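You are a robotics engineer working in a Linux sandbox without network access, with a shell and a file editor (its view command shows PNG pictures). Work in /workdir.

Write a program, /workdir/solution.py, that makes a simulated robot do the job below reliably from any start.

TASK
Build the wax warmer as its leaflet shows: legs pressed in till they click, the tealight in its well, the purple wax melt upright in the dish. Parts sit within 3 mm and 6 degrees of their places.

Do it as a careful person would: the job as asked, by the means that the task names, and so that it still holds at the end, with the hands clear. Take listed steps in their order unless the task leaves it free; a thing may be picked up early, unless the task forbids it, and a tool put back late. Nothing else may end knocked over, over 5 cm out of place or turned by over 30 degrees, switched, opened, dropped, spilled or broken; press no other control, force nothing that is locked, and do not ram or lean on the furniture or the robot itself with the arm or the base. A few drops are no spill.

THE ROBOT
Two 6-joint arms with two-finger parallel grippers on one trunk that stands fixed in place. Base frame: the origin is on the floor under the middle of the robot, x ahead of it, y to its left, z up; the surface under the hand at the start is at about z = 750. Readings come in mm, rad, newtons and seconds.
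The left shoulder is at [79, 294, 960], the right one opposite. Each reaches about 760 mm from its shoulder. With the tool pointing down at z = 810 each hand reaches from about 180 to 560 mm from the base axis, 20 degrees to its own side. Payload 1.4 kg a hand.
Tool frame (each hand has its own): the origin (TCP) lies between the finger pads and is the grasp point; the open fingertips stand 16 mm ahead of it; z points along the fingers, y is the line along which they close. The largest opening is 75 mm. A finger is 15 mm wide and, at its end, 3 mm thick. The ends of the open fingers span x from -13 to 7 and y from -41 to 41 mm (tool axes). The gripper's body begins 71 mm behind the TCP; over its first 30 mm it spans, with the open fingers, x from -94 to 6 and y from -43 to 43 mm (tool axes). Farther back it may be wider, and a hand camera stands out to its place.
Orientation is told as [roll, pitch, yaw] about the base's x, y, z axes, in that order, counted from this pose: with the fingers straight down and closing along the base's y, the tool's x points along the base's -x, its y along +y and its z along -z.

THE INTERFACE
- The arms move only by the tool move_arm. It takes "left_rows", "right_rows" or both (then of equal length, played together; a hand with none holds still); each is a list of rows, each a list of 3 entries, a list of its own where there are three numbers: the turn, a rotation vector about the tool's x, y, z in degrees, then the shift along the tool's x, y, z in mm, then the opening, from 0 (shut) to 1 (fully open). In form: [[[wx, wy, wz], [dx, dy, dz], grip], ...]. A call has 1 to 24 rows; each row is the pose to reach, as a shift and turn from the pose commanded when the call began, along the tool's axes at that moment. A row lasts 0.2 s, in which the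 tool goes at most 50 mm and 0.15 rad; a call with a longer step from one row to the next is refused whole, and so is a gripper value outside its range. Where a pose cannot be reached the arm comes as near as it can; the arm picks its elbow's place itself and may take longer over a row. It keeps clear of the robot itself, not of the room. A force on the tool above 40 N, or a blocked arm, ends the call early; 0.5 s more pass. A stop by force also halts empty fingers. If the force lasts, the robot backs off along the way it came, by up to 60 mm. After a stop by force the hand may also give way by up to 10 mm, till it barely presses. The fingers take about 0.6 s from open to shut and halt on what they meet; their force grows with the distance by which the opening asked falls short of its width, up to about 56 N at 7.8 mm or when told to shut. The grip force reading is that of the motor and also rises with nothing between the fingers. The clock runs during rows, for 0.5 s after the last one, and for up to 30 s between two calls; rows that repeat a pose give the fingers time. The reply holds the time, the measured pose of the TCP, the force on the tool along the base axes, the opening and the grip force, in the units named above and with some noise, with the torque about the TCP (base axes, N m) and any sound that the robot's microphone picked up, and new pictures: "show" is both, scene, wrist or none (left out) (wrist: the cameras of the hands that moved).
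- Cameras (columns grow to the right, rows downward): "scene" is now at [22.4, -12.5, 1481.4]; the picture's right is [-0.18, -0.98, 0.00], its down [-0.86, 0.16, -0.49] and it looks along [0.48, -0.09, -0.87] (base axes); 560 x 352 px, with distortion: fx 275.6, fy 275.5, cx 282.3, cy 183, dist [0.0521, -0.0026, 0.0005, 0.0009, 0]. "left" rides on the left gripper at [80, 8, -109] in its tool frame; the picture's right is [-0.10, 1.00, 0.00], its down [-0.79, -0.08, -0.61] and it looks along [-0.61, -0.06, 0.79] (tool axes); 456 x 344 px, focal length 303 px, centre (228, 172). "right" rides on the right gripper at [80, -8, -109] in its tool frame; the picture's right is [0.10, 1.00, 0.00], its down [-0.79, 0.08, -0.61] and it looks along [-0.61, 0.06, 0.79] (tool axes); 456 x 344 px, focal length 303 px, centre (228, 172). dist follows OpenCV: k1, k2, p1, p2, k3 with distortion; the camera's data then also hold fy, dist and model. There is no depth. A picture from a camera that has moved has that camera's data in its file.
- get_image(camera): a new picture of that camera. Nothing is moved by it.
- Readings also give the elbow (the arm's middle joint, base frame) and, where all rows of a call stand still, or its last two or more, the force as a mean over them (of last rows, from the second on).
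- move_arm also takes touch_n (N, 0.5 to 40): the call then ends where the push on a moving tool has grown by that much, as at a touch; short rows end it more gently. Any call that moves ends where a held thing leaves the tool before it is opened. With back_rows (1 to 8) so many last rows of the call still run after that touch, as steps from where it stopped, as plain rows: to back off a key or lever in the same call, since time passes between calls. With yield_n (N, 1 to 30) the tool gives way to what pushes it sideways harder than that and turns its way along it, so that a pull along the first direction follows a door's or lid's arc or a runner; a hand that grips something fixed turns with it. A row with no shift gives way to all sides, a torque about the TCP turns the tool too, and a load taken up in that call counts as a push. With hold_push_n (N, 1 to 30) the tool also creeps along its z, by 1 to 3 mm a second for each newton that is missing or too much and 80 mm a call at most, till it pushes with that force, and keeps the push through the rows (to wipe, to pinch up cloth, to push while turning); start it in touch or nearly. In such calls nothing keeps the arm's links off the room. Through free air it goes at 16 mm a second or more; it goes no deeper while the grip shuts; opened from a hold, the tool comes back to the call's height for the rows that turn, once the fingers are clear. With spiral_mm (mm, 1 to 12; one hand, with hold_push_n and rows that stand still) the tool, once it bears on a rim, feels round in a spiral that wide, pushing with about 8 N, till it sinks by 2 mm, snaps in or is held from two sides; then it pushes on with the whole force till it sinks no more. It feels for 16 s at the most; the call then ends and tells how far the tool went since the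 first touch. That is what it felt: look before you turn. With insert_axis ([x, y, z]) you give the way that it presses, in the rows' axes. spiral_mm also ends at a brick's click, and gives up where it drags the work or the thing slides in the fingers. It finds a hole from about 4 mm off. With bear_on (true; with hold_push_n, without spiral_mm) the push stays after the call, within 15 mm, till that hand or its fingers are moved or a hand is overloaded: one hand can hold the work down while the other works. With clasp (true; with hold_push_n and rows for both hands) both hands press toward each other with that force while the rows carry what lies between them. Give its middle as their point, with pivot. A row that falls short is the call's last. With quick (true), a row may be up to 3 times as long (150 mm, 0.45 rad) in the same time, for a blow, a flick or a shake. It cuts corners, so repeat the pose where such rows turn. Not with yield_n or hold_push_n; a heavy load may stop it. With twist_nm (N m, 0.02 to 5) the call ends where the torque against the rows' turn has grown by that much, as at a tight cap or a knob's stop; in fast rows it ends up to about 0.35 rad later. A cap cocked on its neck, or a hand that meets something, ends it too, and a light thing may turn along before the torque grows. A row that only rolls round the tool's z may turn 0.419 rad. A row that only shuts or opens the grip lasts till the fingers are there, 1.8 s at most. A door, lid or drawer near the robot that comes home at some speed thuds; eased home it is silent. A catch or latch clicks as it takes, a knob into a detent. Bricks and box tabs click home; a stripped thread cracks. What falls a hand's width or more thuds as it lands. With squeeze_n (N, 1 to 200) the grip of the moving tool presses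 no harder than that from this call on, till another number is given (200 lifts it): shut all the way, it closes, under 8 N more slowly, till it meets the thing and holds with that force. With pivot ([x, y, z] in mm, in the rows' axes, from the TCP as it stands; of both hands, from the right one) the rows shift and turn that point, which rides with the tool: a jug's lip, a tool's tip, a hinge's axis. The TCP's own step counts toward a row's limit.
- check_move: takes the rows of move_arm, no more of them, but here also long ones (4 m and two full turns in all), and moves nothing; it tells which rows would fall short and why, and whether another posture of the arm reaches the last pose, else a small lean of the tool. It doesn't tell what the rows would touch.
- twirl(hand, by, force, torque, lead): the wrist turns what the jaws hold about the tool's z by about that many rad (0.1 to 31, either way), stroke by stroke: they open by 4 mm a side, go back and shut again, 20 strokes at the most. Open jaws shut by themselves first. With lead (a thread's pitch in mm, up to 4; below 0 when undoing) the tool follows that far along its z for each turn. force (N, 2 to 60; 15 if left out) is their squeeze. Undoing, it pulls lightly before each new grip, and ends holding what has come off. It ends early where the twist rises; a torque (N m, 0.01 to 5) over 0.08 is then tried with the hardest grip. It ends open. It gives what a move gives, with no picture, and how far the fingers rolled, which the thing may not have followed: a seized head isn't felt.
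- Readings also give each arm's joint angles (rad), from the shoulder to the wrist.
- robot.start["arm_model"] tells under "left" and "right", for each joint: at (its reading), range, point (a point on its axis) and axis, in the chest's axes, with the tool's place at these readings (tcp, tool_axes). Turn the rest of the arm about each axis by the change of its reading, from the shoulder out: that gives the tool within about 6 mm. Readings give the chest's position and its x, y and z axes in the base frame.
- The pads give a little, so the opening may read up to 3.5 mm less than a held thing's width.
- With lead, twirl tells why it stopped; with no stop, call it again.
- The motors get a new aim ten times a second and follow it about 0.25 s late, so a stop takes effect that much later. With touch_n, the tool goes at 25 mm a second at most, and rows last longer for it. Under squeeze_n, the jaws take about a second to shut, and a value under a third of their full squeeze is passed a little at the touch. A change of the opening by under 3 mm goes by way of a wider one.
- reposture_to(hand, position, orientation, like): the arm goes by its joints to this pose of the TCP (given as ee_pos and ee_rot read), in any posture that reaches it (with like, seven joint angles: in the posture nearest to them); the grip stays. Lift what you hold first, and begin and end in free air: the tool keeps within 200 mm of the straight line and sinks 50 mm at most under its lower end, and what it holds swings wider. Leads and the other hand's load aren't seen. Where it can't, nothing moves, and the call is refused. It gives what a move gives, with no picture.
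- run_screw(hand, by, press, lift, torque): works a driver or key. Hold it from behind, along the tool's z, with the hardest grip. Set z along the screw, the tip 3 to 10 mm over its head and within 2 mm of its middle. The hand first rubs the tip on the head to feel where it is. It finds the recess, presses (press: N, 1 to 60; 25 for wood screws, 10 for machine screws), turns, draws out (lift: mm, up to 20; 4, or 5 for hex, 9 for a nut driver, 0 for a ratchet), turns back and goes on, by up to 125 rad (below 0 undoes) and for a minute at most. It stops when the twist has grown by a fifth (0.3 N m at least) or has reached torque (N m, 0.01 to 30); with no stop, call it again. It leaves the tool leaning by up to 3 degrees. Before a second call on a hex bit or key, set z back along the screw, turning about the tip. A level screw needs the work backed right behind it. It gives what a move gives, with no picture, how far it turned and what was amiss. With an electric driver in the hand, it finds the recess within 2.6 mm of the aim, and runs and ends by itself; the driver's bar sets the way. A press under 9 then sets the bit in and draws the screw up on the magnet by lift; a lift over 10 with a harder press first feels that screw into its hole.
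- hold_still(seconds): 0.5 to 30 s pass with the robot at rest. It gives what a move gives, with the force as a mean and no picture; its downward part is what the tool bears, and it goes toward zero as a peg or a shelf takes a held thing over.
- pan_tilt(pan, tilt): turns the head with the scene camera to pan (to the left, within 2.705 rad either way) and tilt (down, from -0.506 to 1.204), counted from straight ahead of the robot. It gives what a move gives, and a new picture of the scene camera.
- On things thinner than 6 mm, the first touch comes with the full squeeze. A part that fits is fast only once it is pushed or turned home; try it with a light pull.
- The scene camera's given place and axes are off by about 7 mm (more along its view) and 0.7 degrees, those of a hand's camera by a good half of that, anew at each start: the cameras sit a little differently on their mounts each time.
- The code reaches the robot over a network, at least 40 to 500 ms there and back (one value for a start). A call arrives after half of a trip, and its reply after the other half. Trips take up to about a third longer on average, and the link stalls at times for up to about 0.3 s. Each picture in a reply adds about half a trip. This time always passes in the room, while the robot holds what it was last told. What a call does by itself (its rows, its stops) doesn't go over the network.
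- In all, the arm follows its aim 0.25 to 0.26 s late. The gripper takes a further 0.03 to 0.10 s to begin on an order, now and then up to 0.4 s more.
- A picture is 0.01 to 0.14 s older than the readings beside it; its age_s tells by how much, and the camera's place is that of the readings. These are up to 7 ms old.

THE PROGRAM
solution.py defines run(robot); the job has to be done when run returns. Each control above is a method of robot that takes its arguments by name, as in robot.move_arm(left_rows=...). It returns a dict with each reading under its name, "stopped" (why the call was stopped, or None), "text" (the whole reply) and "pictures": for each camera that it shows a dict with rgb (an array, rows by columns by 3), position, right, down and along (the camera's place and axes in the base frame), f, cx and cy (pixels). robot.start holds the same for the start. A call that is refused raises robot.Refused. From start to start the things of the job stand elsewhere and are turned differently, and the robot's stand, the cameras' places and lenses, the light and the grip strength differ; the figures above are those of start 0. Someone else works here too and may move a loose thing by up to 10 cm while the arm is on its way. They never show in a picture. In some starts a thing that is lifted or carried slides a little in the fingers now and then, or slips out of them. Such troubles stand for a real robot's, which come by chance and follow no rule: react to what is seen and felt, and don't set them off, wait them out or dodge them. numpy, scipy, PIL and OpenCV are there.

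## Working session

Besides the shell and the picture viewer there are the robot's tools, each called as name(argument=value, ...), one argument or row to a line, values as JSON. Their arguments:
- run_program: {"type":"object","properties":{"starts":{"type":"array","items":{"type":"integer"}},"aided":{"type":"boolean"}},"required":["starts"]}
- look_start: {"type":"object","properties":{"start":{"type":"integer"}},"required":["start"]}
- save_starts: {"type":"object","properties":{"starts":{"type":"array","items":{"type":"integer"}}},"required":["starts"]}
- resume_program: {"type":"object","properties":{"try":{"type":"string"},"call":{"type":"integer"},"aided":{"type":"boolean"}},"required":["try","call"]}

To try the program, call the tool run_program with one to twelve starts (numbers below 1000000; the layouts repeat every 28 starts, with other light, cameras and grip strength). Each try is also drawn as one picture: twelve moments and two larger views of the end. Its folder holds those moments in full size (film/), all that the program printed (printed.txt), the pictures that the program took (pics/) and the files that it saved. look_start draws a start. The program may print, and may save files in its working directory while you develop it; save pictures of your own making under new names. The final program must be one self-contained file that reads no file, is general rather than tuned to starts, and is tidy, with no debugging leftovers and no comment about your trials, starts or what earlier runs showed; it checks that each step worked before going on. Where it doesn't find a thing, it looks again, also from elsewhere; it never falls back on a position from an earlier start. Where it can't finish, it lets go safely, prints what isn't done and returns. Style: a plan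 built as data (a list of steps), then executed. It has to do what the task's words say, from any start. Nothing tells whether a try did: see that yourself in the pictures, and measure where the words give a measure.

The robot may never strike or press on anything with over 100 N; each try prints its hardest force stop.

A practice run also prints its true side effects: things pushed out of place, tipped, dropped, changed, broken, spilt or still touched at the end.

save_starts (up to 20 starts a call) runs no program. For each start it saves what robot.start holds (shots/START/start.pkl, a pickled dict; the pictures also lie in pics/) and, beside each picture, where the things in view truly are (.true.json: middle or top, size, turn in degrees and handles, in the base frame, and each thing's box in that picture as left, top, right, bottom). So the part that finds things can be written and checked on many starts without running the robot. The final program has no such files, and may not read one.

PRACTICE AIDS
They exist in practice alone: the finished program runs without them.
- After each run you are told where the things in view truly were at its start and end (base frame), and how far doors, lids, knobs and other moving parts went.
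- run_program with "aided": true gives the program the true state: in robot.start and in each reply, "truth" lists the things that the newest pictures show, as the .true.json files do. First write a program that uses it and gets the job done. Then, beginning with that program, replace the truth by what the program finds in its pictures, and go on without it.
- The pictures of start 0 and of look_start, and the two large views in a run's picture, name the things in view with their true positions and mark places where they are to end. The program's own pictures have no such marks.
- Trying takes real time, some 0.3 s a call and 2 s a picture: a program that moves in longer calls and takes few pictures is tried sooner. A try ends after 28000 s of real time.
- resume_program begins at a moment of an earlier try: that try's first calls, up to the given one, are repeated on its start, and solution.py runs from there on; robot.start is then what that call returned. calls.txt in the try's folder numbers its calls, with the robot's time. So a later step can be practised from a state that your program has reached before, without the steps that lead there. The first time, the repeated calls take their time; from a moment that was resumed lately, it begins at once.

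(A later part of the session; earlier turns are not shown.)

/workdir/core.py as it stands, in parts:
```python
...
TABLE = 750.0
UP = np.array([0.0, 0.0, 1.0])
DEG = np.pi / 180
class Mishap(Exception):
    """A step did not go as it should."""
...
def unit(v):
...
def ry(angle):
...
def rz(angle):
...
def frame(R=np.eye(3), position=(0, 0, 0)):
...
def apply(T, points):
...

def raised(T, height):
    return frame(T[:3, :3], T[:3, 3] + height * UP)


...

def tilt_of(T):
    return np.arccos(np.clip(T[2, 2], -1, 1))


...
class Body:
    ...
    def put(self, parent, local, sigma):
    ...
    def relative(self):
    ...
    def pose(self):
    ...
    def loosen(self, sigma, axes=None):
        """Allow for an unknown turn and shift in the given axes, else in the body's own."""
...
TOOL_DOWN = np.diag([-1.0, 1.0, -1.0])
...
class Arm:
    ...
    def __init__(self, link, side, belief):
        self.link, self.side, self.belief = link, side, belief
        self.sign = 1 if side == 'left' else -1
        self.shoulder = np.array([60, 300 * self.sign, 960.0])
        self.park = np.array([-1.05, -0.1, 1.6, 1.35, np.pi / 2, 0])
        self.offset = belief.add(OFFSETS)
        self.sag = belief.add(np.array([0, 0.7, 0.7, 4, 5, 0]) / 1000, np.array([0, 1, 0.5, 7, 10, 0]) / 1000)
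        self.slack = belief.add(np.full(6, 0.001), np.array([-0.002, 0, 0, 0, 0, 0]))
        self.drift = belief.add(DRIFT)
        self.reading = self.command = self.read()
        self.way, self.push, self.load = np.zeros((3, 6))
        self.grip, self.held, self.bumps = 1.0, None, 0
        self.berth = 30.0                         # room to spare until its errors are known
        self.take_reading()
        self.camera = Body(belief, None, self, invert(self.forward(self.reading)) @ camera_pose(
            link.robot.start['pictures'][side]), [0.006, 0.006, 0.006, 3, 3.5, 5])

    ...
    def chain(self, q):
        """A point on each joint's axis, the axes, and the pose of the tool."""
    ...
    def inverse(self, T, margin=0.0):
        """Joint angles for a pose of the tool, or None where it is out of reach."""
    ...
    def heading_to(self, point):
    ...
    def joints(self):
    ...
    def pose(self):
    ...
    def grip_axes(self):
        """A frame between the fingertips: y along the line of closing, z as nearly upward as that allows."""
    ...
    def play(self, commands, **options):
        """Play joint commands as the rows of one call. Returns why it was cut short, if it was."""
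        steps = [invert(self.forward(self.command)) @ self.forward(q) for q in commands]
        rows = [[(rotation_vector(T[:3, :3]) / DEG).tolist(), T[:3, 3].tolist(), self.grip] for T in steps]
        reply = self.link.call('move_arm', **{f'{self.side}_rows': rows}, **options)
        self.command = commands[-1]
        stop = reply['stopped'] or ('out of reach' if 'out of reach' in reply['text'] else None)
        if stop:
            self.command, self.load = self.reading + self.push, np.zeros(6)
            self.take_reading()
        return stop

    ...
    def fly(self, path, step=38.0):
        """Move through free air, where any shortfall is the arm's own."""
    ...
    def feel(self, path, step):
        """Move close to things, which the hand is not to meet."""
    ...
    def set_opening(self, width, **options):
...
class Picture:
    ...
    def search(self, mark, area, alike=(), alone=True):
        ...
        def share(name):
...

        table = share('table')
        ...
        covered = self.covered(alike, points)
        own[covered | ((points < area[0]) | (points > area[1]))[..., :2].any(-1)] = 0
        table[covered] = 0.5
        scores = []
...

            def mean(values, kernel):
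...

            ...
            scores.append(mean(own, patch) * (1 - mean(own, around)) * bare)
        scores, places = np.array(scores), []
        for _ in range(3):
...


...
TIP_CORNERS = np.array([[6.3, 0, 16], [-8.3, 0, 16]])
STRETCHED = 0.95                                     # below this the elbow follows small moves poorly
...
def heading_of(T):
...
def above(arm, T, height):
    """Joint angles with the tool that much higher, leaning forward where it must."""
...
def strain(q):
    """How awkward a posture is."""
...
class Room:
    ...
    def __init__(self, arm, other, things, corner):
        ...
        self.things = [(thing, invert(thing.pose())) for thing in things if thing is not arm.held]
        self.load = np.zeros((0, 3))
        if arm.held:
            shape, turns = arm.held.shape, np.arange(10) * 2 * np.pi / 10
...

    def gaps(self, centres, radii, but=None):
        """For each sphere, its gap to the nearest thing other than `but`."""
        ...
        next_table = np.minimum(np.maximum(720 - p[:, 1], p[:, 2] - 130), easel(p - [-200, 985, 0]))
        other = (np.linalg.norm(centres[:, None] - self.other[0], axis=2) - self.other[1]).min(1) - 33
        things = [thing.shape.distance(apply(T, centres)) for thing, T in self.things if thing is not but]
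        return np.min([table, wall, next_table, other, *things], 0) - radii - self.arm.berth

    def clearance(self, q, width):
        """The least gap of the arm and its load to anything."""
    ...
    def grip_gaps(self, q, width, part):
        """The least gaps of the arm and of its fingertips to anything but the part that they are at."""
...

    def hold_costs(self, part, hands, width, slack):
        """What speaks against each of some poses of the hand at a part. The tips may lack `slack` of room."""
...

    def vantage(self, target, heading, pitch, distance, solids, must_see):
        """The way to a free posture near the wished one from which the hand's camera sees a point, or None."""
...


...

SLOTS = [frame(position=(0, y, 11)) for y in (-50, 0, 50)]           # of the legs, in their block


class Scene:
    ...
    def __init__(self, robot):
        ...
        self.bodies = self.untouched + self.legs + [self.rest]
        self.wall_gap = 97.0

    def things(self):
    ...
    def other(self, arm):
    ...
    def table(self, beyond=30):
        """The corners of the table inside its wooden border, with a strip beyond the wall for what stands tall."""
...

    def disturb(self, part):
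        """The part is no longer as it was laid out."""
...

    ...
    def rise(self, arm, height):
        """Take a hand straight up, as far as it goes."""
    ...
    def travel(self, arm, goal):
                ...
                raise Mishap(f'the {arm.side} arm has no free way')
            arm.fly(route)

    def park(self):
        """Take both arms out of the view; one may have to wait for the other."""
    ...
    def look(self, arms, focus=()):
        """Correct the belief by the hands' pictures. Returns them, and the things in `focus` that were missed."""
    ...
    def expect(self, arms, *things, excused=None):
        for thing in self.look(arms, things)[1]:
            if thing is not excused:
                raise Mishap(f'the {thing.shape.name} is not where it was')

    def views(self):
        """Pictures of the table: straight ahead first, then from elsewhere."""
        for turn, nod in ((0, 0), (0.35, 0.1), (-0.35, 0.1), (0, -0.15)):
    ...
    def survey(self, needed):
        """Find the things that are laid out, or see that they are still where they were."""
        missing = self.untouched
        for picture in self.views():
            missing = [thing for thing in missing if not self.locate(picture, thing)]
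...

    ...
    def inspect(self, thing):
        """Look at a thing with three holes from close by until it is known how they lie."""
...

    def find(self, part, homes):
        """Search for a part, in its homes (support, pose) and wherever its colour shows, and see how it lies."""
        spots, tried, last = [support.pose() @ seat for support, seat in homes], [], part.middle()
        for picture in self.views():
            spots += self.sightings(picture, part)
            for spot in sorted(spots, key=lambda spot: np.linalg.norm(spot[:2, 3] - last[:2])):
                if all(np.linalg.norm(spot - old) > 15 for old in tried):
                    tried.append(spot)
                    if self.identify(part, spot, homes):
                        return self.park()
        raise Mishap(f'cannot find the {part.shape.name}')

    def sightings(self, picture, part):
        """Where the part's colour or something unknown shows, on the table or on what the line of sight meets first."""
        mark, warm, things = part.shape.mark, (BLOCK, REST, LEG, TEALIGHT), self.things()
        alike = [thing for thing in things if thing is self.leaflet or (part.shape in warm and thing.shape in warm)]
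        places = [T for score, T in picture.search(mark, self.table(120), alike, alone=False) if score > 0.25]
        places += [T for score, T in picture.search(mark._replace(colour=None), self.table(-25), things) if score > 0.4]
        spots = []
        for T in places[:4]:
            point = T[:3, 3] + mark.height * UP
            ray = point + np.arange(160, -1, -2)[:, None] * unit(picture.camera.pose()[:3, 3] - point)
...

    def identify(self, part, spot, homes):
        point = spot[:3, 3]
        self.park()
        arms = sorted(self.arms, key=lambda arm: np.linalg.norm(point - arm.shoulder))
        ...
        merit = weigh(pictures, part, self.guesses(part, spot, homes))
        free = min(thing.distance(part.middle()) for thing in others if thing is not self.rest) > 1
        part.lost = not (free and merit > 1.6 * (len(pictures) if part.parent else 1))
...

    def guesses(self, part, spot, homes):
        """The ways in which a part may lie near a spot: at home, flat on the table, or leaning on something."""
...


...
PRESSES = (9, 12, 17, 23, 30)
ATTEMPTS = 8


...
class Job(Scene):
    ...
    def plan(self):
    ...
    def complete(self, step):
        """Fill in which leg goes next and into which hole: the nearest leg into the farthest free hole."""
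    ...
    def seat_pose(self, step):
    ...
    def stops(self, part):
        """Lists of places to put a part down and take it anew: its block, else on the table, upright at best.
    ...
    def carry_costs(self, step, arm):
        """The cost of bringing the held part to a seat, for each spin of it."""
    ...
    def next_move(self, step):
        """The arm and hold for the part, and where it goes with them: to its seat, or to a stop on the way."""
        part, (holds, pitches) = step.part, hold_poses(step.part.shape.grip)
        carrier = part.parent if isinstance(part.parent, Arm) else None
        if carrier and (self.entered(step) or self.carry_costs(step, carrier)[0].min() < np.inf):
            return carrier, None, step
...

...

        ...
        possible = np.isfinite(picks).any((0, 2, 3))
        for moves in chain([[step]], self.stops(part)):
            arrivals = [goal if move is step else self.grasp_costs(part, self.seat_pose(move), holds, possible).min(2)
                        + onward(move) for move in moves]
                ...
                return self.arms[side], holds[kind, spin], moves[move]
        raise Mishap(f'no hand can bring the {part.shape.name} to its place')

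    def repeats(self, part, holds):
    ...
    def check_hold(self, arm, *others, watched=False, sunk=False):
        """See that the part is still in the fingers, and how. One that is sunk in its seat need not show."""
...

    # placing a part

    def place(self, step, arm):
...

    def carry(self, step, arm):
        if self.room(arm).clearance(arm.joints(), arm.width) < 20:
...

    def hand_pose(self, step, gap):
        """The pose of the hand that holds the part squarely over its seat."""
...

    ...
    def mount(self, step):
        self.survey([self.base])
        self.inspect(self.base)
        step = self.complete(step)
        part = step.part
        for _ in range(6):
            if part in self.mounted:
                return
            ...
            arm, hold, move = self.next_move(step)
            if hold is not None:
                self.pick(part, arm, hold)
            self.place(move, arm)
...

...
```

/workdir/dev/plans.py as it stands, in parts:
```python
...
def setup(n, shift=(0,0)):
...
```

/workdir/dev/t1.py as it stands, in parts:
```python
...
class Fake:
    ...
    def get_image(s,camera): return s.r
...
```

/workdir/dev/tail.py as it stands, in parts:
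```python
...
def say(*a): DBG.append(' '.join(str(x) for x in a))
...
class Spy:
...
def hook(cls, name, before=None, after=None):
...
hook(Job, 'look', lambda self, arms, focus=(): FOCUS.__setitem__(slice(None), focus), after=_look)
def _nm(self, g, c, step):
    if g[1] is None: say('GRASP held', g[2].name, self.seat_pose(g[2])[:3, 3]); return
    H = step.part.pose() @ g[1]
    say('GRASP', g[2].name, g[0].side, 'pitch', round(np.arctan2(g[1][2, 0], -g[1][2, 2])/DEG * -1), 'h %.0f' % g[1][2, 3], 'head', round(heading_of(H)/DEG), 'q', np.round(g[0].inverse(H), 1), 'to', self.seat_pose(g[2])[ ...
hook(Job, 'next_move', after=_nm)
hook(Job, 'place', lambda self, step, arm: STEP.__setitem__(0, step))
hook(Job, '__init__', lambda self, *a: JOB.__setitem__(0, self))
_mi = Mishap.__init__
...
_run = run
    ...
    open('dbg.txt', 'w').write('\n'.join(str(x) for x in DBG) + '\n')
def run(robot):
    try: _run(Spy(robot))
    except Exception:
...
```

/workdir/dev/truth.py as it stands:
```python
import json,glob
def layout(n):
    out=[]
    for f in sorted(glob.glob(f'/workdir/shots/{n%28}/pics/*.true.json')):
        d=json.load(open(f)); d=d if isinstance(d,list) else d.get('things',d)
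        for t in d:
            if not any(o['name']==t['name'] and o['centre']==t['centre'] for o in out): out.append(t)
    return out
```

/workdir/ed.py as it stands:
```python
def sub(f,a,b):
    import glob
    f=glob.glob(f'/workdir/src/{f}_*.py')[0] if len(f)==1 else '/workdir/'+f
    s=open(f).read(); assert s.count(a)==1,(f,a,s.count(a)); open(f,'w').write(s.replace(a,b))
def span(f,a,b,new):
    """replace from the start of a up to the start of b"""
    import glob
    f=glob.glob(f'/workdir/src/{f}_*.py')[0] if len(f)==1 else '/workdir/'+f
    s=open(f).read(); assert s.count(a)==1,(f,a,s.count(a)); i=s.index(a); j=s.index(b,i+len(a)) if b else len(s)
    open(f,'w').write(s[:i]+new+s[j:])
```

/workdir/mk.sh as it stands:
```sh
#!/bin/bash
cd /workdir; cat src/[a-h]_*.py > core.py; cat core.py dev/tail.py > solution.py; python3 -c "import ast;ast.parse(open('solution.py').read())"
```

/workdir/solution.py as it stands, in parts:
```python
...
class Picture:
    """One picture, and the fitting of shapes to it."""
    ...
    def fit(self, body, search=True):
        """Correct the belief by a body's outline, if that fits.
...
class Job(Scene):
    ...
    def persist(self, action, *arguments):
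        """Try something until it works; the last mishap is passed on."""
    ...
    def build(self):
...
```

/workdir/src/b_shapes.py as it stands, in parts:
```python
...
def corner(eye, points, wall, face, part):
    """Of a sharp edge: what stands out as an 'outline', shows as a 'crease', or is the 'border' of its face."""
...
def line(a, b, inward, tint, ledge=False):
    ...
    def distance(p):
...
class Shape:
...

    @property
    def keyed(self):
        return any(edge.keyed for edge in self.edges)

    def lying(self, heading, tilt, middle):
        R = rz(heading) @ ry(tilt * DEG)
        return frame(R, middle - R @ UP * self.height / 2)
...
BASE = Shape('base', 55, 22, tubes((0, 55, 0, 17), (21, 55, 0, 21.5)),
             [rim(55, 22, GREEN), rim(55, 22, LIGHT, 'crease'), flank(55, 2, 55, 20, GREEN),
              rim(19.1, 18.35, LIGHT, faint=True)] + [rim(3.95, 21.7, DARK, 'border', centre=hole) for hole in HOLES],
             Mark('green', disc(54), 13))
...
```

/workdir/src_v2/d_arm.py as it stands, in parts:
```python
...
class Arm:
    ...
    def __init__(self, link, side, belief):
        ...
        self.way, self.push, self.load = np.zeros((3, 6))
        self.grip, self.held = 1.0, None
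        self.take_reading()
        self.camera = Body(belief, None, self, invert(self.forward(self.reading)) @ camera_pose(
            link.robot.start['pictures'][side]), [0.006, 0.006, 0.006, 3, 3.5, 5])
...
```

View /workdir/v/a.png

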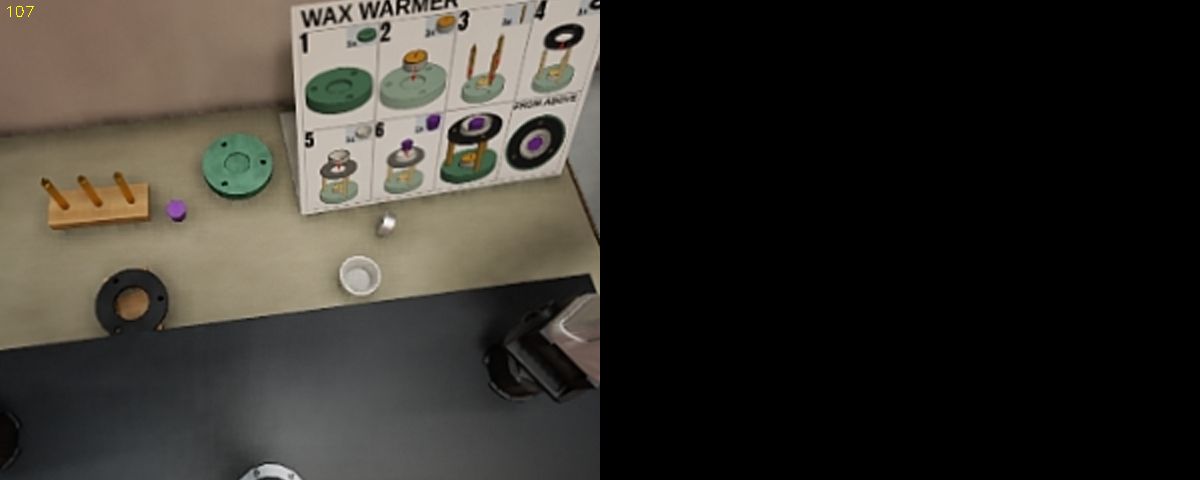

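```bash
cd /workdir && cat dev/plans.py; ls shots | tr '\n' ' '; ./mk.sh; python3 dev/replay.py 033_start34 53 "
_f=Arm.fly
def fly(self,path,step=38.0):
    job=JOB[0]
    if len(REC)>50:
        room=job.room(self); o=job.other(self); oc,orad,_=o.spheres(o.joints(),o.width); rc=o.spheres(o.reading,o.width)[0]
        a=self.joints()
        for b in path:
            for q in np.linspace(a,b,6)[1:]:
                c,r,_=self.spheres(q,75.0); D=np.linalg.norm(c[:,None]-oc,axis=2)-r[:,None]-orad; i,j=np.unravel_index(D.argmin(),D.shape)
                print(self.side,self.forward(q)[:3,3],'gap %.0f'%D.min(),i-len(c),j-len(c),c[i],oc[j], 'clear %.0f'%room.clearance(q,75.0))
            a=b
    return _f(self,path,step)
Arm.fly=fly" | head -22
```

```text
# offline: the grasp chosen for each step in each layout, from true poses
import sys,time; sys.path.insert(0,'/workdir/dev')
from rp import *
import truth
START=pickle.load(open('/workdir/shots/0/start.pkl','rb'))
class F:
    Refused=RuntimeError; start=START
def setup(n, shift=(0,0)):
    job=Job(F); tr={t['name']:t for t in truth.layout(n)}
    for a in job.arms: a.reading=a.command=a.park.copy(); a.berth=0
    names={'wax warmer leaflet':(job.leaflet,90),'warmer base':(job.base,0),'leg block':(job.block,90),'dish ring':(job.ring,0),'warmer dish':(job.dish,0),'beeswax tealight':(job.tealight,0),'wax melt':(job.melt,0)}
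    for k,(b,dy) in names.items():
        t=tr.get(k)
        if t is None: return None
        b.put(None,frame(rz((t['yaw']+dy)*DEG),(t['centre'][0]+shift[0],t['centre'][1]+shift[1],t['foot_top_z'][0])),np.zeros(6))
    pb=tr.get('pin block') or tr.get('wick pin')
    job.wall_gap=max(pb['centre'][0]+411-tr['wax warmer leaflet']['centre'][0],93) if pb else 100
    return job
def go(n,shift=(0,0)):
    job=setup(n,shift)
    if not job: print(n,'incomplete'); return
    out=[]
    for step in job.plan():
        step=job.complete(step); job.disturb(step.part)
        try:
            arm,hold,move=job.next_move(step); H=step.part.pose()@hold; q=arm.inverse(H)
            out.append(f"{'' if move is step else 'VIA '}{arm.side[0]}{-round(np.arctan2(hold[2,0],-hold[2,2])/DEG)} e{q[2]:.1f} g{min(job.room(arm).grip_gaps(q,opening_for(step.part.shape,step.part.pose()),step.part)[0],99):.0f}")
        except Mishap as m: out.append('FAIL')
        step.part.put(step.support,step.seat,np.zeros(6)); job.mounted.append(step.part)
    print(n,shift,' | '.join(out),flush=True)
if __name__=='__main__':
    for n in map(int,sys.argv[1:]): go(n)
0 1 10 11 12 13 14 15 16 17 2 3 4 5 6 7 8 9 left [ 276.5  442.9 1060. ] gap 328 -38 -1 [ 295.8  397.  1106.2] [403.1  49.7 982.5] clear 42
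left [ 317.9  331.  1059.3] gap 216 -86 -1 [ 335.1  294.  1048.9] [403.1  49.7 982.5] clear 65
left [ 304.8  212.3 1058.5] gap 120 -42 -4 [ 321.1  154.7 1118.2] [ 361.6    7.3 1042.2] clear 67
left [ 240.   111.9 1057.8] gap 72 -37 -6 [ 254.1   58.1 1156.1] [ 314.5  -40.7 1096.6] clear 39
left [ 137.    50.9 1057.1] gap 77 -33 -8 [ 177.2   12.2 1155.2] [ 267.3  -88.7 1150.9] clear 44
left [ 152.6   39.9 1026.3] gap 65 -33 -7 [ 193.8   11.2 1127.4] [ 290.9  -64.7 1123.7] clear 32
left [167.6  31.9 995.8] gap 55 -1 -9 [ 155.4   -8.7 1194.1] [ 243.8 -112.7 1178. ] clear 22
left [182.4  27.  966.4] gap 53 -1 -9 [ 156.1  -10.9 1162.6] [ 243.8 -112.7 1178. ] clear 20
left [197.   25.8 939. ] gap 57 -1 -8 [ 155.5   -9.  1131.5] [ 267.3  -88.7 1150.9] clear 24
left [211.4  28.5 914.6] gap 69 -1 -8 [ 153.7   -3.2 1101.3] [ 267.3  -88.7 1150.9] clear 36
the left arm was out of reach; trying again
right [430.2 -22.6 816.1] gap 60 -9 -1 [ 242.8 -113.5 1179.5] [ 154.    -8.  1211.9] clear 21
right [430.2 -22.6 819.6] gap 60 -9 -1 [ 241.9 -114.5 1181.2] [ 154.    -8.  1211.9] clear 24
right [430.2 -22.6 823.1] gap 59 -9 -1 [ 240.9 -115.6 1182.9] [ 154.    -8.  1211.9] clear 24
right [430.2 -22.6 826.6] gap 59 -9 -1 [ 239.9 -116.6 1184.5] [ 154.    -8.  1211.9] clear 24
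right [430.1 -22.7 830.1] gap 59 -9 -1 [ 238.9 -117.6 1186.2] [ 154.    -8.  1211.9] clear 24
right [430.2 -22.6 833.6] gap 59 -9 -1 [ 237.9 -118.5 1187.7] [ 154.    -8.  1211.9] clear 24
right [430.2 -22.6 837.1] gap 59 -9 -1 [ 237.  -119.5 1189.2] [ 154.    -8.  1211.9] clear 24
right [430.2 -22.6 840.6] gap 59 -9 -1 [ 236.1 -120.5 1190.7] [ 154.    -8.  1211.9] clear 24
right [430.2 -22.6 844.1] gap 59 -9 -1 [ 235.1 -121.4 1192.2] [ 154.    -8.  1211.9] clear 24
right [430.1 -22.7 847.6] gap 59 -9 -1 [ 234.1 -122.4 1193.7] [ 154.    -8.  1211.9] clear 24
right [430.3 -22.5 854.5] gap 59 -9 -1 [ 232.5 -124.1 1196.4] [ 154.    -8.  1211.9] clear 25
```

```bash
cd /workdir && cp -r src src_v4 && python3 - <<'E'
from ed import *
# shapes
sub('b', """    def lying(self, heading, tilt, middle):""", """    @property
    def hull(self):
        return np.array([(self.radius * np.cos(turn), self.radius * np.sin(turn), z)
                         for turn in np.arange(0, 360, 30) * DEG for z in np.linspace(0, self.height, 5)])

    def lying(self, heading, tilt, middle):""")
span('f', "        self.load = np.zeros((0, 3))\n", "    def gaps(", """        self.load = apply(arm.held.relative(), arm.held.shape.hull) if arm.held else np.zeros((0, 3))
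        self.apart = 38 + min(15 * (arm.snags + other.snags), 30)

""")
sub('f', ".min(1) - 33\n", ".min(1) - self.apart\n")
sub('d', "self.grip, self.held, self.bumps = 1.0, None, 0\n", "self.grip, self.held = 1.0, None\n        self.bumps = self.snags = 0               # how often it has met the room, and the other arm\n")
sub('d', """        if stop:
            self.command, self.load""", """        self.snags += 'meet the other arm' in reply['text']
        if stop:
            self.command, self.load""")
sub('a', "def tilt_of(T):", '''def bearing_of(T):
    """The way that the z axis leans."""
    return np.arctan2(T[1, 2], T[0, 2])


def tilt_of(T):''')
sub('a', """def raised(T, height):
    return frame(T[:3, :3], T[:3, 3] + height * UP)
""", """def shifted(T, shift):
    return frame(T[:3, :3], T[:3, 3] + shift)


def raised(T, height):
    return shifted(T, height * UP)
""")
# search
sub('e', """        own[covered | ((points < area[0]) | (points > area[1]))[..., :2].any(-1)] = 0
""", """        outside = ((points < area[0]) | (points > area[1]))[..., :2].any(-1)
        own[covered | (outside & bool(mark.colour))] = 0
""")
sub('e', "scores, places = np.array(scores), []", "scores, places = np.array(scores) * ~outside, []")
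# scene
sub('g', "        self.wall_gap = 97.0\n", "        self.wall_gap, self.in_doubt = 97.0, False\n")
sub('g', "            arm.fly(route)\n\n    def park", "            arm.fly(route, 25.0 if arm.held else 38.0)\n\n    def park")
sub('g', """            if thing is not excused:
""", """            if thing is not excused:
                self.in_doubt |= not isinstance(thing.parent, Arm)
                if isinstance(thing.parent, Arm):
                    thing.loosen([0.03, 0.2, 0.03, 3, 0.3, 5], thing.parent.grip_axes())
""")
sub('g', "        missing = self.untouched\n", "        missing, self.in_doubt = self.untouched, False\n")
span('g', "    def find(self, part, homes):", "    def sightings(", '''    def find(self, part, homes):
        """Search for a part, in its homes (support, pose), where it was left and wherever it shows, and see how it lies."""
        spots, tried, last = [support.pose() @ seat for support, seat in homes], [], part.middle()
        if last[2] < TABLE + 35:
            spots.append(frame(rz(bearing_of(part.pose())), last))
        for picture in self.views():
            spots += self.sightings(picture, part)
            best = (FAINT_MATCH, None)
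            for spot in sorted(spots, key=lambda spot: np.linalg.norm(spot[:2, 3] - last[:2])):
                if all(np.linalg.norm(spot - old) > 12 for old in tried):
                    tried.append(spot)
                    merit = self.identify(part, spot, homes)
                    if merit > SURE_MATCH:
                        return self.park()
                    part.lost, best = True, max(best, (merit, spot), key=lambda match: match[0])
            if best[1] is not None and self.identify(part, best[1], homes) > FAINT_MATCH:
                return self.park()
            part.lost = True
        raise Mishap(f'cannot find the {part.shape.name}')

''')
sub('g', "things) if score > 0.4]", "things) if score > 0.3]")
sub('g', "    def identify(self, part, spot, homes):\n", '    def identify(self, part, spot, homes):\n        """Look at a spot from close by. Returns how much speaks for the part being there."""\n')
span('g', "        free = min(thing.distance(part.middle())", "    def guesses(", """        middle = part.middle()
        free = min(self.edge_gap(middle), *(thing.distance(middle) for thing in others if thing is not self.rest)) > 1
        return merit * (free and np.linalg.norm((middle - point)[:2]) < 60)

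""")
sub('g', "    def disturb(self, part):", """    def edge_gap(self, points):
        \"\"\"How far inside the table's edges some points lie, at the least.\"\"\"
        low, high = self.table(0) + [[-17, -15, 0], [11, 20, 0]]
        return np.minimum(points - low, high - points)[..., :2].min()

    def disturb(self, part):""")
sub('g', "           # of the legs, in their block\n", "           # of the legs, in their block\nFAINT_MATCH, SURE_MATCH = 1.7, 3.5\n")
# job
sub('h', '''        """The arm and hold for the part, and where it goes with them: to its seat, or to a stop on the way."""''',
 '''        """The arm and hold for the part, and where it goes with them: to its seat, or to a stop on the way.

        The hold is None for a part that is in a hand already, and so is the arm for one that no hand can take.
        """''')
sub('h', """        for moves in chain([[step]], self.stops(part)):
""", """        for moves in chain([[step]], self.stops(part)) if possible.any() else ():
""")
sub('h', "        raise Mishap(f'no hand can bring the {part.shape.name} to its place')\n", "        return None, None, step\n")
sub('h', "    # placing a part\n", '''    # freeing a part that has come to lie too close to something

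    def shove_ways(self, part):
        """Pairs of ways, to come at the part and to push it on, the best first."""
        hull, ways = apply(part.pose(), part.shape.hull), []
        others = [thing for thing in self.things() if thing is not part]

        def room(points):
            front = points[:, 0].min() - self.table()[0, 0] - 40
            return min(front, self.edge_gap(points), *(thing.distance(points).min() for thing in others))

        for turn, veer in product(np.arange(0, 360, 15) * DEG, np.array([0, 25, -25]) * DEG):
            way, onward = (rz(bearing_of(part.pose()) + turn + angle)[:, 0] for angle in (0, veer))
            now, *later = [room(hull + share * SHOVE * onward) for share in (0, 0.15, 0.35, 0.65, 1)]
            if min(later) > min(now, 10) - 1.5:
                rolling = abs(np.sin(turn)) * np.sin(tilt_of(part.pose()))
                ways.append((5 * abs(veer) + 25 * rolling - min(later[-1], 30), way, onward))
        return [way[1:] for way in sorted(ways, key=lambda way: way[0])]

    def shove_plan(self, part):
        """The arm that can push the part into the open with shut fingers, and the poses of its hand."""
        middle, steps = part.middle(), np.arange(70.0)
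        for way, onward in self.shove_ways(part):
            reach = steps[part.distance(middle - steps[:, None] * way) < 2].max(initial=0)
            starts, costs = [], []
            for turn, pitch, aside in product(np.arange(0, 360, 30) * DEG, (0, 25, 45, 62), (0, 4, -4)):
                R = rz(np.arctan2(way[1], way[0]) + turn) @ ry(-pitch * DEG) @ TOOL_DOWN
                tip = middle - (reach + 14) * way + aside * np.cross(UP, way)
                tip[2] = max(middle[2] - 6, TABLE + 2.5) + 7.3 * np.sin(pitch * DEG)
                starts.append(frame(R, tip - R @ TIP_CORNERS.mean(0)))
                costs.append(20 * abs(np.cos(turn)) + abs(aside))
            strokes = (0 * way, 9 * way, 9 * way + SHOVE / 2 * onward, 9 * way + SHOVE * onward)
            totals = np.tile(costs, (2, 1))
            for (side, arm), (stage, stroke) in product(enumerate(self.arms), enumerate(strokes)):
                left = np.isfinite(totals[side])
                hands = np.array([shifted(T, stroke + 4 * UP) for T in starts])[left]
                totals[side, left] += self.room(arm).hold_costs(part if stage else None, hands, 0, -0.5)
            if np.isfinite(totals).any():
                side, best = np.unravel_index(totals.argmin(), totals.shape)
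                return self.arms[side], [shifted(starts[best], stroke) for stroke in strokes]
        part.lost = True
        raise Mishap(f'no hand can get at the {part.shape.name}')

    def shove(self, part):
        (arm, hands), planned = self.shove_plan(part), part.middle()
        hand = lambda stage, gap=0: shifted(hands[stage], (part.middle() - planned) * [1, 1, 0] + gap * UP)
        arm.set_opening(0)
        self.travel(arm, above(arm, hand(0), 85))
        for gap in (35, 15, 0):
            self.look([arm], [part])
            arm.feel(arm.line(hand(0, gap)), 10.0)
        self.disturb(part)
        part.lost = True
        arm.feel([q for stage in (1, 2, 3) for q in [arm.reach(hand(stage))]], 3.0)
        part.put(None, shifted(part.pose(), (hands[3] - hands[1])[:3, 3]), np.zeros(6))
        part.lost = True
        self.rise(arm, 70)

    # placing a part
''')
sub('h', "ATTEMPTS = 8\n", "SHOVE = 70.0\nATTEMPTS = 8\n")
span('h', "    def carry(self, step, arm):", "    def hand_pose(", '''    def lift(self, arm):
        """Lift the held part clear of what it stands on or in, further if it slides in the fingers."""
        clear = arm.held.middle()[2] + 22
        for _ in range(3):
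            if arm.held.middle()[2] < clear and self.room(arm).clearance(arm.joints(), arm.width) < 20:
                arm.fly(arm.line(raised(arm.pose(), 32)), 12.0)
                self.check_hold(arm)

    def carry(self, step, arm):
        """Take the part low over the table, so that it cannot fall far, and up only next to a high seat."""
        self.lift(arm)
        costs, hands = self.carry_costs(step, arm)
        if costs.min() == np.inf:
            raise Mishap(f'cannot bring the {step.part.shape.name} to its place as it is held')
        hand, offset = hands[costs.argmin()], self.offset(step)
        aside = BASE.radius + step.part.shape.radius + 35
        if offset[2] < -30 and np.linalg.norm(offset[:2]) > aside:
            near = shifted(hand, aside * unit(offset * [1, 1, 0]))
            stages = [above(arm, near, height) for height in (offset[2] + 20, step.depth + 40)]
            if all(q is not None and self.room(arm).clearance(q, arm.width) > 20 for q in stages):
                for q in stages:
                    self.travel(arm, q)
        self.travel(arm, above(arm, hand, step.depth + 40))
        self.check_hold(arm)
        arm.feel(arm.line(self.hand_pose(step, step.depth + 20)), 12.0)

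''')
sub('h', """        self.survey([self.base])
        self.inspect(self.base)
        step = self.complete(step)
        part = step.part
        for _ in range(6):
""", """        if self.in_doubt or not any(arm.held for arm in self.arms):
            self.survey([self.base])
            self.inspect(self.base)
        step = self.complete(step)
        part = step.part
        for _ in range(8):
""")
sub('h', """            if hold is not None:
""", """            if arm is None:
                self.shove(part)
                continue
            if hold is not None:
""")
sub('dev/tail.py', "def _nm(self, g, c, step):\n", "def _nm(self, g, c, step):\n    if g[0] is None: say('GRASP none'); return\n")
sub('dev/tail.py', "hook(Job, 'next_move', after=_nm)\n", "hook(Job, 'next_move', after=_nm)\nhook(Job, 'shove_plan', after=lambda self, r, c, part: say('GRASP shove', r[0].side, r[1][0][:3, 3], r[1][3][:3, 3], 'tilt %.0f head %.0f' % (180-tilt_of(r[1][0])/DEG, heading_of(r[1][0])/DEG), f'cpu {time.process_time():.0f}'))\n")
E
./mk.sh
cat > dev/mc.py <<'E'
# mc.py seed n [parts]: can fallen parts be taken up? 
import sys,time; sys.path.insert(0,'/workdir/dev')
from plans import *
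def sample(seed,names):
    rng=np.random.default_rng(seed)
    while True:
        n=int(rng.integers(18)); job=setup(n)
        if job: break
    steps=job.plan(); k=int(rng.choice([i for i,s in enumerate(steps) if (s.part.shape.name if s.part else 'leg') in names]))
    for s in steps[:k]:
        s=job.complete(s); job.disturb(s.part); s.part.put(s.support,s.seat,np.zeros(6)); job.mounted.append(s.part)
    step=job.complete(steps[k]); part=step.part; job.disturb(part); a,b=part.middle(),job.base.middle()
    others=[t for t in job.things() if t is not part]
    gap=lambda T:min(job.edge_gap(apply(T,part.shape.hull))-11*0,*(t.distance(apply(T,part.shape.hull)).min() for t in others))
    while True:
        tilt,h=part.shape.rests[rng.integers(len(part.shape.rests))]
        p=a+(b-a)*rng.random()+rng.normal(0,55,3); hd=rng.random()*2*np.pi
        T=part.shape.lying(hd,tilt,np.r_[p[:2],TABLE+h])
        if gap(T)<0: continue
        if tilt%180 and rng.random()<.6:
            d=rz(hd+np.pi/2)[:,0]*rng.choice([-1,1])
            for i in range(int(rng.random()*150)):
                if gap(shifted(T,d))<0: break
                T=shifted(T,d)
        if T[0,3]>job.table()[0,0]: break
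    part.put(None,T,np.zeros(6))
    return n,job,step,gap
if __name__=='__main__':
  for seed in range(int(sys.argv[1]),int(sys.argv[1])+int(sys.argv[2])):
    n,job,step,gap=sample(seed,sys.argv[3].split(',')); part=step.part; t0=time.time(); out=[]; g0=gap(part.pose()); tilt=tilt_of(part.pose())/DEG; p0=part.middle()
    for i in range(6):
        try:
            arm,hold,move=job.next_move(step)
            if arm is None:
                arm,hands=job.shove_plan(part); part.put(None,shifted(part.pose(),(hands[3]-hands[1])[:3,3]),np.zeros(6)); out.append('shove')
            elif move is step: out.append('OK'); break
            else:
                T=job.seat_pose(move); tl=tilt_of(T)/DEG
                if move.support: part.put(move.support,move.seat,np.zeros(6)); out.append('block')
                else:
                    r,h=min(part.shape.rests,key=lambda r:abs(r[0]-tl)); m=apply(T,UP*part.shape.height/2)
                    part.put(None,part.shape.lying(bearing_of(T),r,np.r_[m[:2],TABLE+h]),np.zeros(6)); out.append(f'to{tl:.0f}')
        except Mishap as m: out.append('FAIL'); break
    print(seed,n,part.shape.name,'tilt %.0f gap %.0f'%(tilt,g0),p0[:2].round(),' '.join(out),'%.0fs'%(time.time()-t0),flush=True)
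E
export OMP_NUM_THREADS=1 OPENBLAS_NUM_THREADS=1; (timeout 560 python3 dev/mc.py 0 60 leg > /tmp/mc1.txt 2>&1 &); timeout 560 python3 dev/mc.py 100 60 melt,tealight > /tmp/mc2.txt 2>&1; for f in /tmp/mc1.txt /tmp/mc2.txt; do wc -l < $f; grep -c "] OK" $f; grep "FAIL\|shove\|Error" $f;  grep -v "OK\|FAIL" $f | head -5; done
```

```text
39
3
0 11 leg tilt 90 gap 1 [605. -95.] shove to90 OK 15s
5 14 leg tilt 90 gap 0 [645. 220.] shove shove shove to90 OK 34s
8 5 leg tilt 90 gap 0 [513.  74.] shove block OK 14s
10 13 leg tilt 90 gap 0 [574.  93.] FAIL 8s
11 2 leg tilt 90 gap 1 [577.   2.] shove to90 OK 18s
12 11 leg tilt 90 gap 0 [ 500. -141.] shove to90 OK 21s
17 13 leg tilt 90 gap 1 [571.  45.] FAIL 6s
18 16 leg tilt 90 gap 3 [575.   9.] FAIL 5s
20 16 leg tilt 90 gap 1 [473.  21.] shove OK 6s
22 13 leg tilt 90 gap 0 [582. 196.] FAIL 6s
26 8 leg tilt 90 gap 0 [571. 190.] FAIL 6s
27 0 leg tilt 90 gap 0 [616. 124.] FAIL 4s
29 16 leg tilt 90 gap 6 [518.  43.] shove FAIL 6s
31 9 leg tilt 90 gap 0 [ 609. -219.] FAIL 4s
33 7 leg tilt 90 gap 0 [472. 204.] shove to90 OK 32s
35 1 leg tilt 90 gap 1 [575.  22.] FAIL 4s
38 4 leg tilt 90 gap 1 [587. 123.] FAIL 5s
50
20
100 13 melt tilt 82 gap 0 [515.  31.] FAIL 8s
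101 5 melt tilt 82 gap 0 [633.   9.] FAIL 4s
119 7 melt tilt 82 gap 0 [ 461. -107.] FAIL 5s
124 14 melt tilt 180 gap 5 [371. 103.] shove shove to107 to82 OK 46s
125 8 melt tilt 82 gap 0 [477. -43.] FAIL 10s
137 8 melt tilt 0 gap 8 [532. -73.] FAIL 9s
140 11 melt tilt 180 gap 22 [ 621. -250.] FAIL 3s
```

```bash
cd /workdir && cat > dev/mcdraw.py <<'E'
import sys; sys.path.insert(0,'/workdir/dev')
from mc import *
ims=[]
for a in sys.argv[1:]:
    seed,names=a.split(':'); n,job,step,gap=sample(int(seed),names.split(',')); part=step.part; c=part.middle()
    x,y=np.meshgrid(c[0]+np.arange(130,-170,-1.0),c[1]+np.arange(170,-170,-1.0),indexing='ij')
    im=np.full(x.shape+(3,),230,np.uint8); im[x>job.corner()[0]+11]=(150,150,200)
    for z,col in ((3,170),(10,140),(20,110),(60,70),(100,30)):
        P=np.stack([x,y,np.full(x.shape,TABLE+z)],-1)
        for t in job.things(): im[t.distance(P)<0]=(0,0,255) if t is part else (col,)*3
    for arm in job.arms:
        d=arm.shoulder-c; r=np.linalg.norm(d[:2]); cv2.line(im,(170,130),(int(170-d[1]),int(130-d[0])),(0,160,0),1); cv2.putText(im,'%.0f'%r,(10 if arm.sign>0 else 290,290),0,.5,(0,100,0))
    cv2.putText(im,seed+' ways %d'%len(job.shove_ways(part)),(5,15),0,.5,(255,0,0)); cv2.rectangle(im,(0,0),(339,299),(0,0,0)); ims.append(im)
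while len(ims)%5: ims.append(ims[0]*0)
cv2.imwrite('/workdir/v/a.png',np.vstack([np.hstack(ims[i:i+5]) for i in range(0,len(ims),5)]))
E
python3 dev/mcdraw.py 10:leg 17:leg 18:leg 22:leg 26:leg 27:leg 31:leg 35:leg 38:leg 100:melt,tealight 101:melt,tealight 119:melt,tealight 125:melt,tealight 137:melt,tealight 140:melt,tealight
```

```text
(no output)
```

View /workdir/v/a.png

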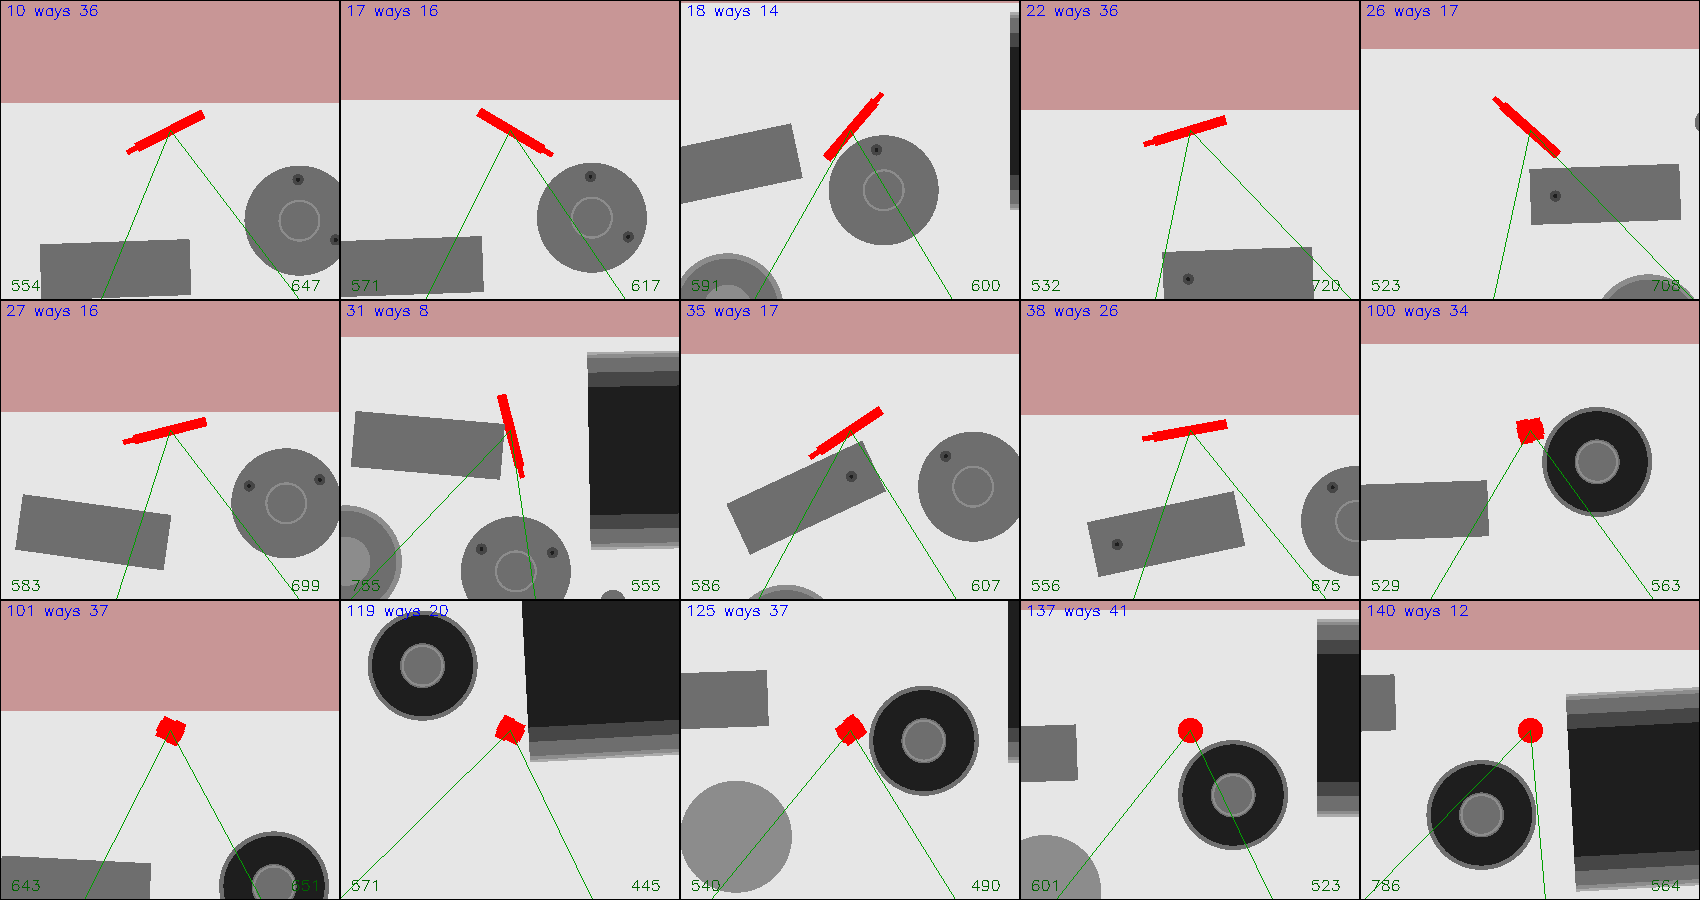

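```bash
cd /workdir && python3 - <<'E'
from ed import *
span('f', "    def hold_costs(self, part, hands, width, slack):", "    def vantage(", '''    def pose_cost(self, part, hand, width, slack):
        """What speaks against a pose of the hand at a part. The tips may lack `slack` of room."""
        q = self.arm.inverse(hand, 0.07)
        if q is None or q[2] < STRETCHED - 0.3 or self.arm.inverse(raised(hand, 35), 0.04) is None:
            return np.inf
        gap, tip_gap = self.grip_gaps(q, width, part)
        if gap < 6 or tip_gap < -slack:
            return np.inf
        for height in (35, 85):
            lifted = above(self.arm, hand, height)
            gap = -1 if lifted is None else min(gap, *self.grip_gaps(lifted, width, part))
        return strain(q) + 600 / min(gap, 25) + 4 * max(8 - tip_gap, 0) if gap > 2 else np.inf

    def hold_costs(self, part, hands, width, slack):
        """The same for some poses to hold it in: the fingers point downward and close nearly level."""
        costs = np.full(hands.shape[:-2], np.inf)
        for index in zip(*np.nonzero((hands[..., 2, 2] < -0.41) & (abs(hands[..., 2, 1]) < 0.38))):
            costs[index] = self.pose_cost(part, hands[index], width, slack) + 100 * abs(hands[index][2, 1])
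        return costs

''')
span('h', "    def shove_ways(self, part):", "    # placing a part\n", '''    def shove_ways(self, part):
        """Pairs of ways, to come at the part and to push it on, the best first."""
        hull, ways = apply(part.pose(), part.shape.hull), []
        others = [thing for thing in self.things() if thing is not part]

        def room(points):
            front = points[:, 0].min() - self.table()[0, 0] - 40
            return min(front, self.edge_gap(points), *(thing.distance(points).min() for thing in others))

        for turn, veer in product(np.arange(0, 360, 15) * DEG, np.array([0, 25, -25]) * DEG):
            way, onward = (rz(bearing_of(part.pose()) + turn + angle)[:, 0] for angle in (0, veer))
            now, *later = [room(hull + share * SHOVE * onward) for share in (0, 0.15, 0.35, 0.65, 1)]
            if min(later) > min(now, 10) - 1.5:
                rolling = abs(np.sin(turn)) * np.sin(tilt_of(part.pose()))
                far = min(np.linalg.norm(part.middle() + SHOVE * onward - arm.shoulder) for arm in self.arms)
                ways.append((5 * abs(veer) + 20 * rolling + 0.3 * max(far, 480) - min(later[-1], 30), way, onward))
        return [way[1:] for way in sorted(ways, key=lambda way: way[0])]

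    def shove_plan(self, part):
        """The arm that can push the part into the open with shut fingers, and the poses of its hand."""
        middle, steps, rooms = part.middle(), np.arange(70.0), [self.room(arm) for arm in self.arms]
        turns = np.array(list(product((-40, -20, 0, 20, 40), (0, 20, 35, 48, 60), (0, 45, -45, 90, -90)))) * DEG
        for way, onward in self.shove_ways(part):
            reach = steps[part.distance(middle - steps[:, None] * way) < 2].max(initial=0)
            strokes, best = (0 * way, 9 * way, 9 * way + SHOVE / 2 * onward, 9 * way + SHOVE * onward), (np.inf, None)
            for room, (turn, pitch, spin), aside in product(rooms, turns, (0, 4, -4)):
                R = rz(room.arm.heading_to(middle) + turn) @ ry(-pitch) @ rz(spin) @ TOOL_DOWN
                tip = middle - (reach + 14) * way + aside * np.cross(UP, way)
                tip[2] = max(middle[2] - 6, TABLE + 2.5) + abs(R[2, :2]) @ [7.3, 2.5]
                hands = [frame(R, tip + stroke - R @ TIP_CORNERS.mean(0)) for stroke in strokes]
                cost = 80 * abs(R[:, 0] @ way) + 4 * abs(aside)
                for hand in hands:
                    if cost < best[0]:
                        cost += room.pose_cost(None if hand is hands[0] else part, raised(hand, 4), 0, -0.5)
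                best = min(best, (cost, (room.arm, hands)), key=lambda plan: plan[0])
            if best[1]:
                return best[1]
        part.lost = True
        raise Mishap(f'no hand can get at the {part.shape.name}')

    def shove(self, part):
        (arm, hands), planned = self.shove_plan(part), part.middle()
        arm.set_opening(0)
        self.travel(arm, above(arm, hands[0], 85))
        for gap in (35, 15, 0):
            self.look([arm], [part])
            shift = (part.middle() - planned) * [1, 1, 0]
            arm.feel(arm.line(shifted(hands[0], shift + gap * UP)), 10.0)
        self.disturb(part)
        part.put(None, shifted(part.pose(), (hands[-1] - hands[1])[:3, 3]), np.zeros(6))
        part.lost = True
        arm.feel([arm.reach(shifted(hand, shift)) for hand in hands[1:]], 3.0)
        self.rise(arm, 70)

''')
E
./mk.sh; export OMP_NUM_THREADS=1 OPENBLAS_NUM_THREADS=1
(for s in 10 17 18 22 26 27 29; do python3 dev/mc.py $s 1 leg; done > /tmp/mc1.txt 2>&1 &) ; for s in 31 35 38; do python3 dev/mc.py $s 1 leg; done; for s in 100 101 119 125 137 140; do python3 dev/mc.py $s 1 melt,tealight; done; sleep 20; cat /tmp/mc1.txt
```

```text
31 9 leg tilt 90 gap 0 [ 609. -219.] FAIL 12s
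35 1 leg tilt 90 gap 1 [575.  22.] FAIL 23s
38 4 leg tilt 90 gap 1 [587. 123.] shove shove shove FAIL 64s
100 13 melt tilt 82 gap 0 [515.  31.] shove to0 OK 37s
101 5 melt tilt 82 gap 0 [633.   9.] shove OK 11s
119 7 melt tilt 82 gap 0 [ 461. -107.] shove OK 21s
125 8 melt tilt 82 gap 0 [477. -43.] shove to82 OK 36s
137 8 melt tilt 0 gap 8 [532. -73.] shove FAIL 45s
140 11 melt tilt 180 gap 22 [ 621. -250.] FAIL 12s
10 13 leg tilt 90 gap 0 [574.  93.] shove to90 OK 48s
17 13 leg tilt 90 gap 1 [571.  45.] shove to90 OK 54s
18 16 leg tilt 90 gap 3 [575.   9.] shove shove block OK 39s
22 13 leg tilt 90 gap 0 [582. 196.] shove shove to90 OK 45s
26 8 leg tilt 90 gap 0 [571. 190.] FAIL 21s
27 0 leg tilt 90 gap 0 [616. 124.] shove shove shove shove shove shove 36s
29 16 leg tilt 90 gap 6 [518.  43.] shove to90 OK 32s
```

```bash
cd /workdir && python3 - <<'E'
from ed import *
sub('h', '''"""Pairs of ways, to come at the part and to push it on, the best first."""''', '''"""Pairs of a way to come at the part and a stroke to push it by, the best first."""''')
sub('h', """        for turn, veer in product(np.arange(0, 360, 15) * DEG, np.array([0, 25, -25]) * DEG):
            way, onward = (rz(bearing_of(part.pose()) + turn + angle)[:, 0] for angle in (0, veer))
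            now, *later = [room(hull + share * SHOVE * onward) for share in (0, 0.15, 0.35, 0.65, 1)]
""", """        for turn, veer, length in product(np.arange(0, 360, 15) * DEG, np.array([0, 25, -25]) * DEG, (70, 30)):
            way = rz(bearing_of(part.pose()) + turn)[:, 0]
            stroke = length * rz(veer) @ way
            now, *later = [room(hull + share * stroke) for share in (0, 0.15, 0.35, 0.65, 1)]
""")
sub('h', "part.middle() + SHOVE * onward - arm.shoulder", "part.middle() + stroke - arm.shoulder")
sub('h', "min(later[-1], 30), way, onward))", "min(later[-1], 30), way, stroke))")
sub('h', "for way, onward in self.shove_ways(part):", "for way, stroke in self.shove_ways(part):")
sub('h', "strokes, best = (0 * way, 9 * way, 9 * way + SHOVE / 2 * onward, 9 * way + SHOVE * onward), (np.inf, None)", "path, best = (0 * way, 9 * way, 9 * way + stroke / 2, 9 * way + stroke), (np.inf, None)")
sub('h', "[frame(R, tip + stroke - R @ TIP_CORNERS.mean(0)) for stroke in strokes]", "[frame(R, tip + shift - R @ TIP_CORNERS.mean(0)) for shift in path]")
sub('h', "SHOVE = 70.0\n", "")
sub('dev/tail.py', "def run(robot):\n    try: _run(Spy(robot))", """RESUME = None
def _resume(robot):
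    import copy
    start = dict(robot.start); start['pictures'] = {s: robot.get_image(camera=s)['pictures'][s] for s in ('left', 'right')}
    spy = Spy(robot); spy.start = start; REC[0] = ('start', None, start)
    job = Job(spy); count, name, last = RESUME; steps = job.plan()
    part = job.legs[0] if name == 'leg' else getattr(job, name)
    for b in [s.part for s in steps[:count]] + [part]:
        if b in job.untouched: job.untouched.remove(b)
    for arm in job.arms: Picture(start['pictures'][arm.side], arm.camera, []).fit(arm)
    job.persist(job.prepare); job.inspect(job.base)
    for s in steps[:count]:
        s = job.complete(s); s.part.put(s.support, s.seat, [0.01, 0.01, 0, .5, .5, .3]); job.mounted.append(s.part)
    if name == 'leg': part = min(job.legs, key=lambda l: np.linalg.norm(l.middle()[:2] - last[3:]))
    part.put(None, frame(position=last[:3]), np.zeros(6)); part.lost = True
    job.plan = lambda: steps[count:count + 1]; job.prepare = lambda: None
    job.build()
def run(robot):
    try: _resume(robot) if RESUME else _run(Spy(robot))""")
E
./mk.sh; sed -i "s/^RESUME = None/RESUME = (1, 'leg', (470, 30, 880, 487, 112))/" solution.py
```

```text
(no output)
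```

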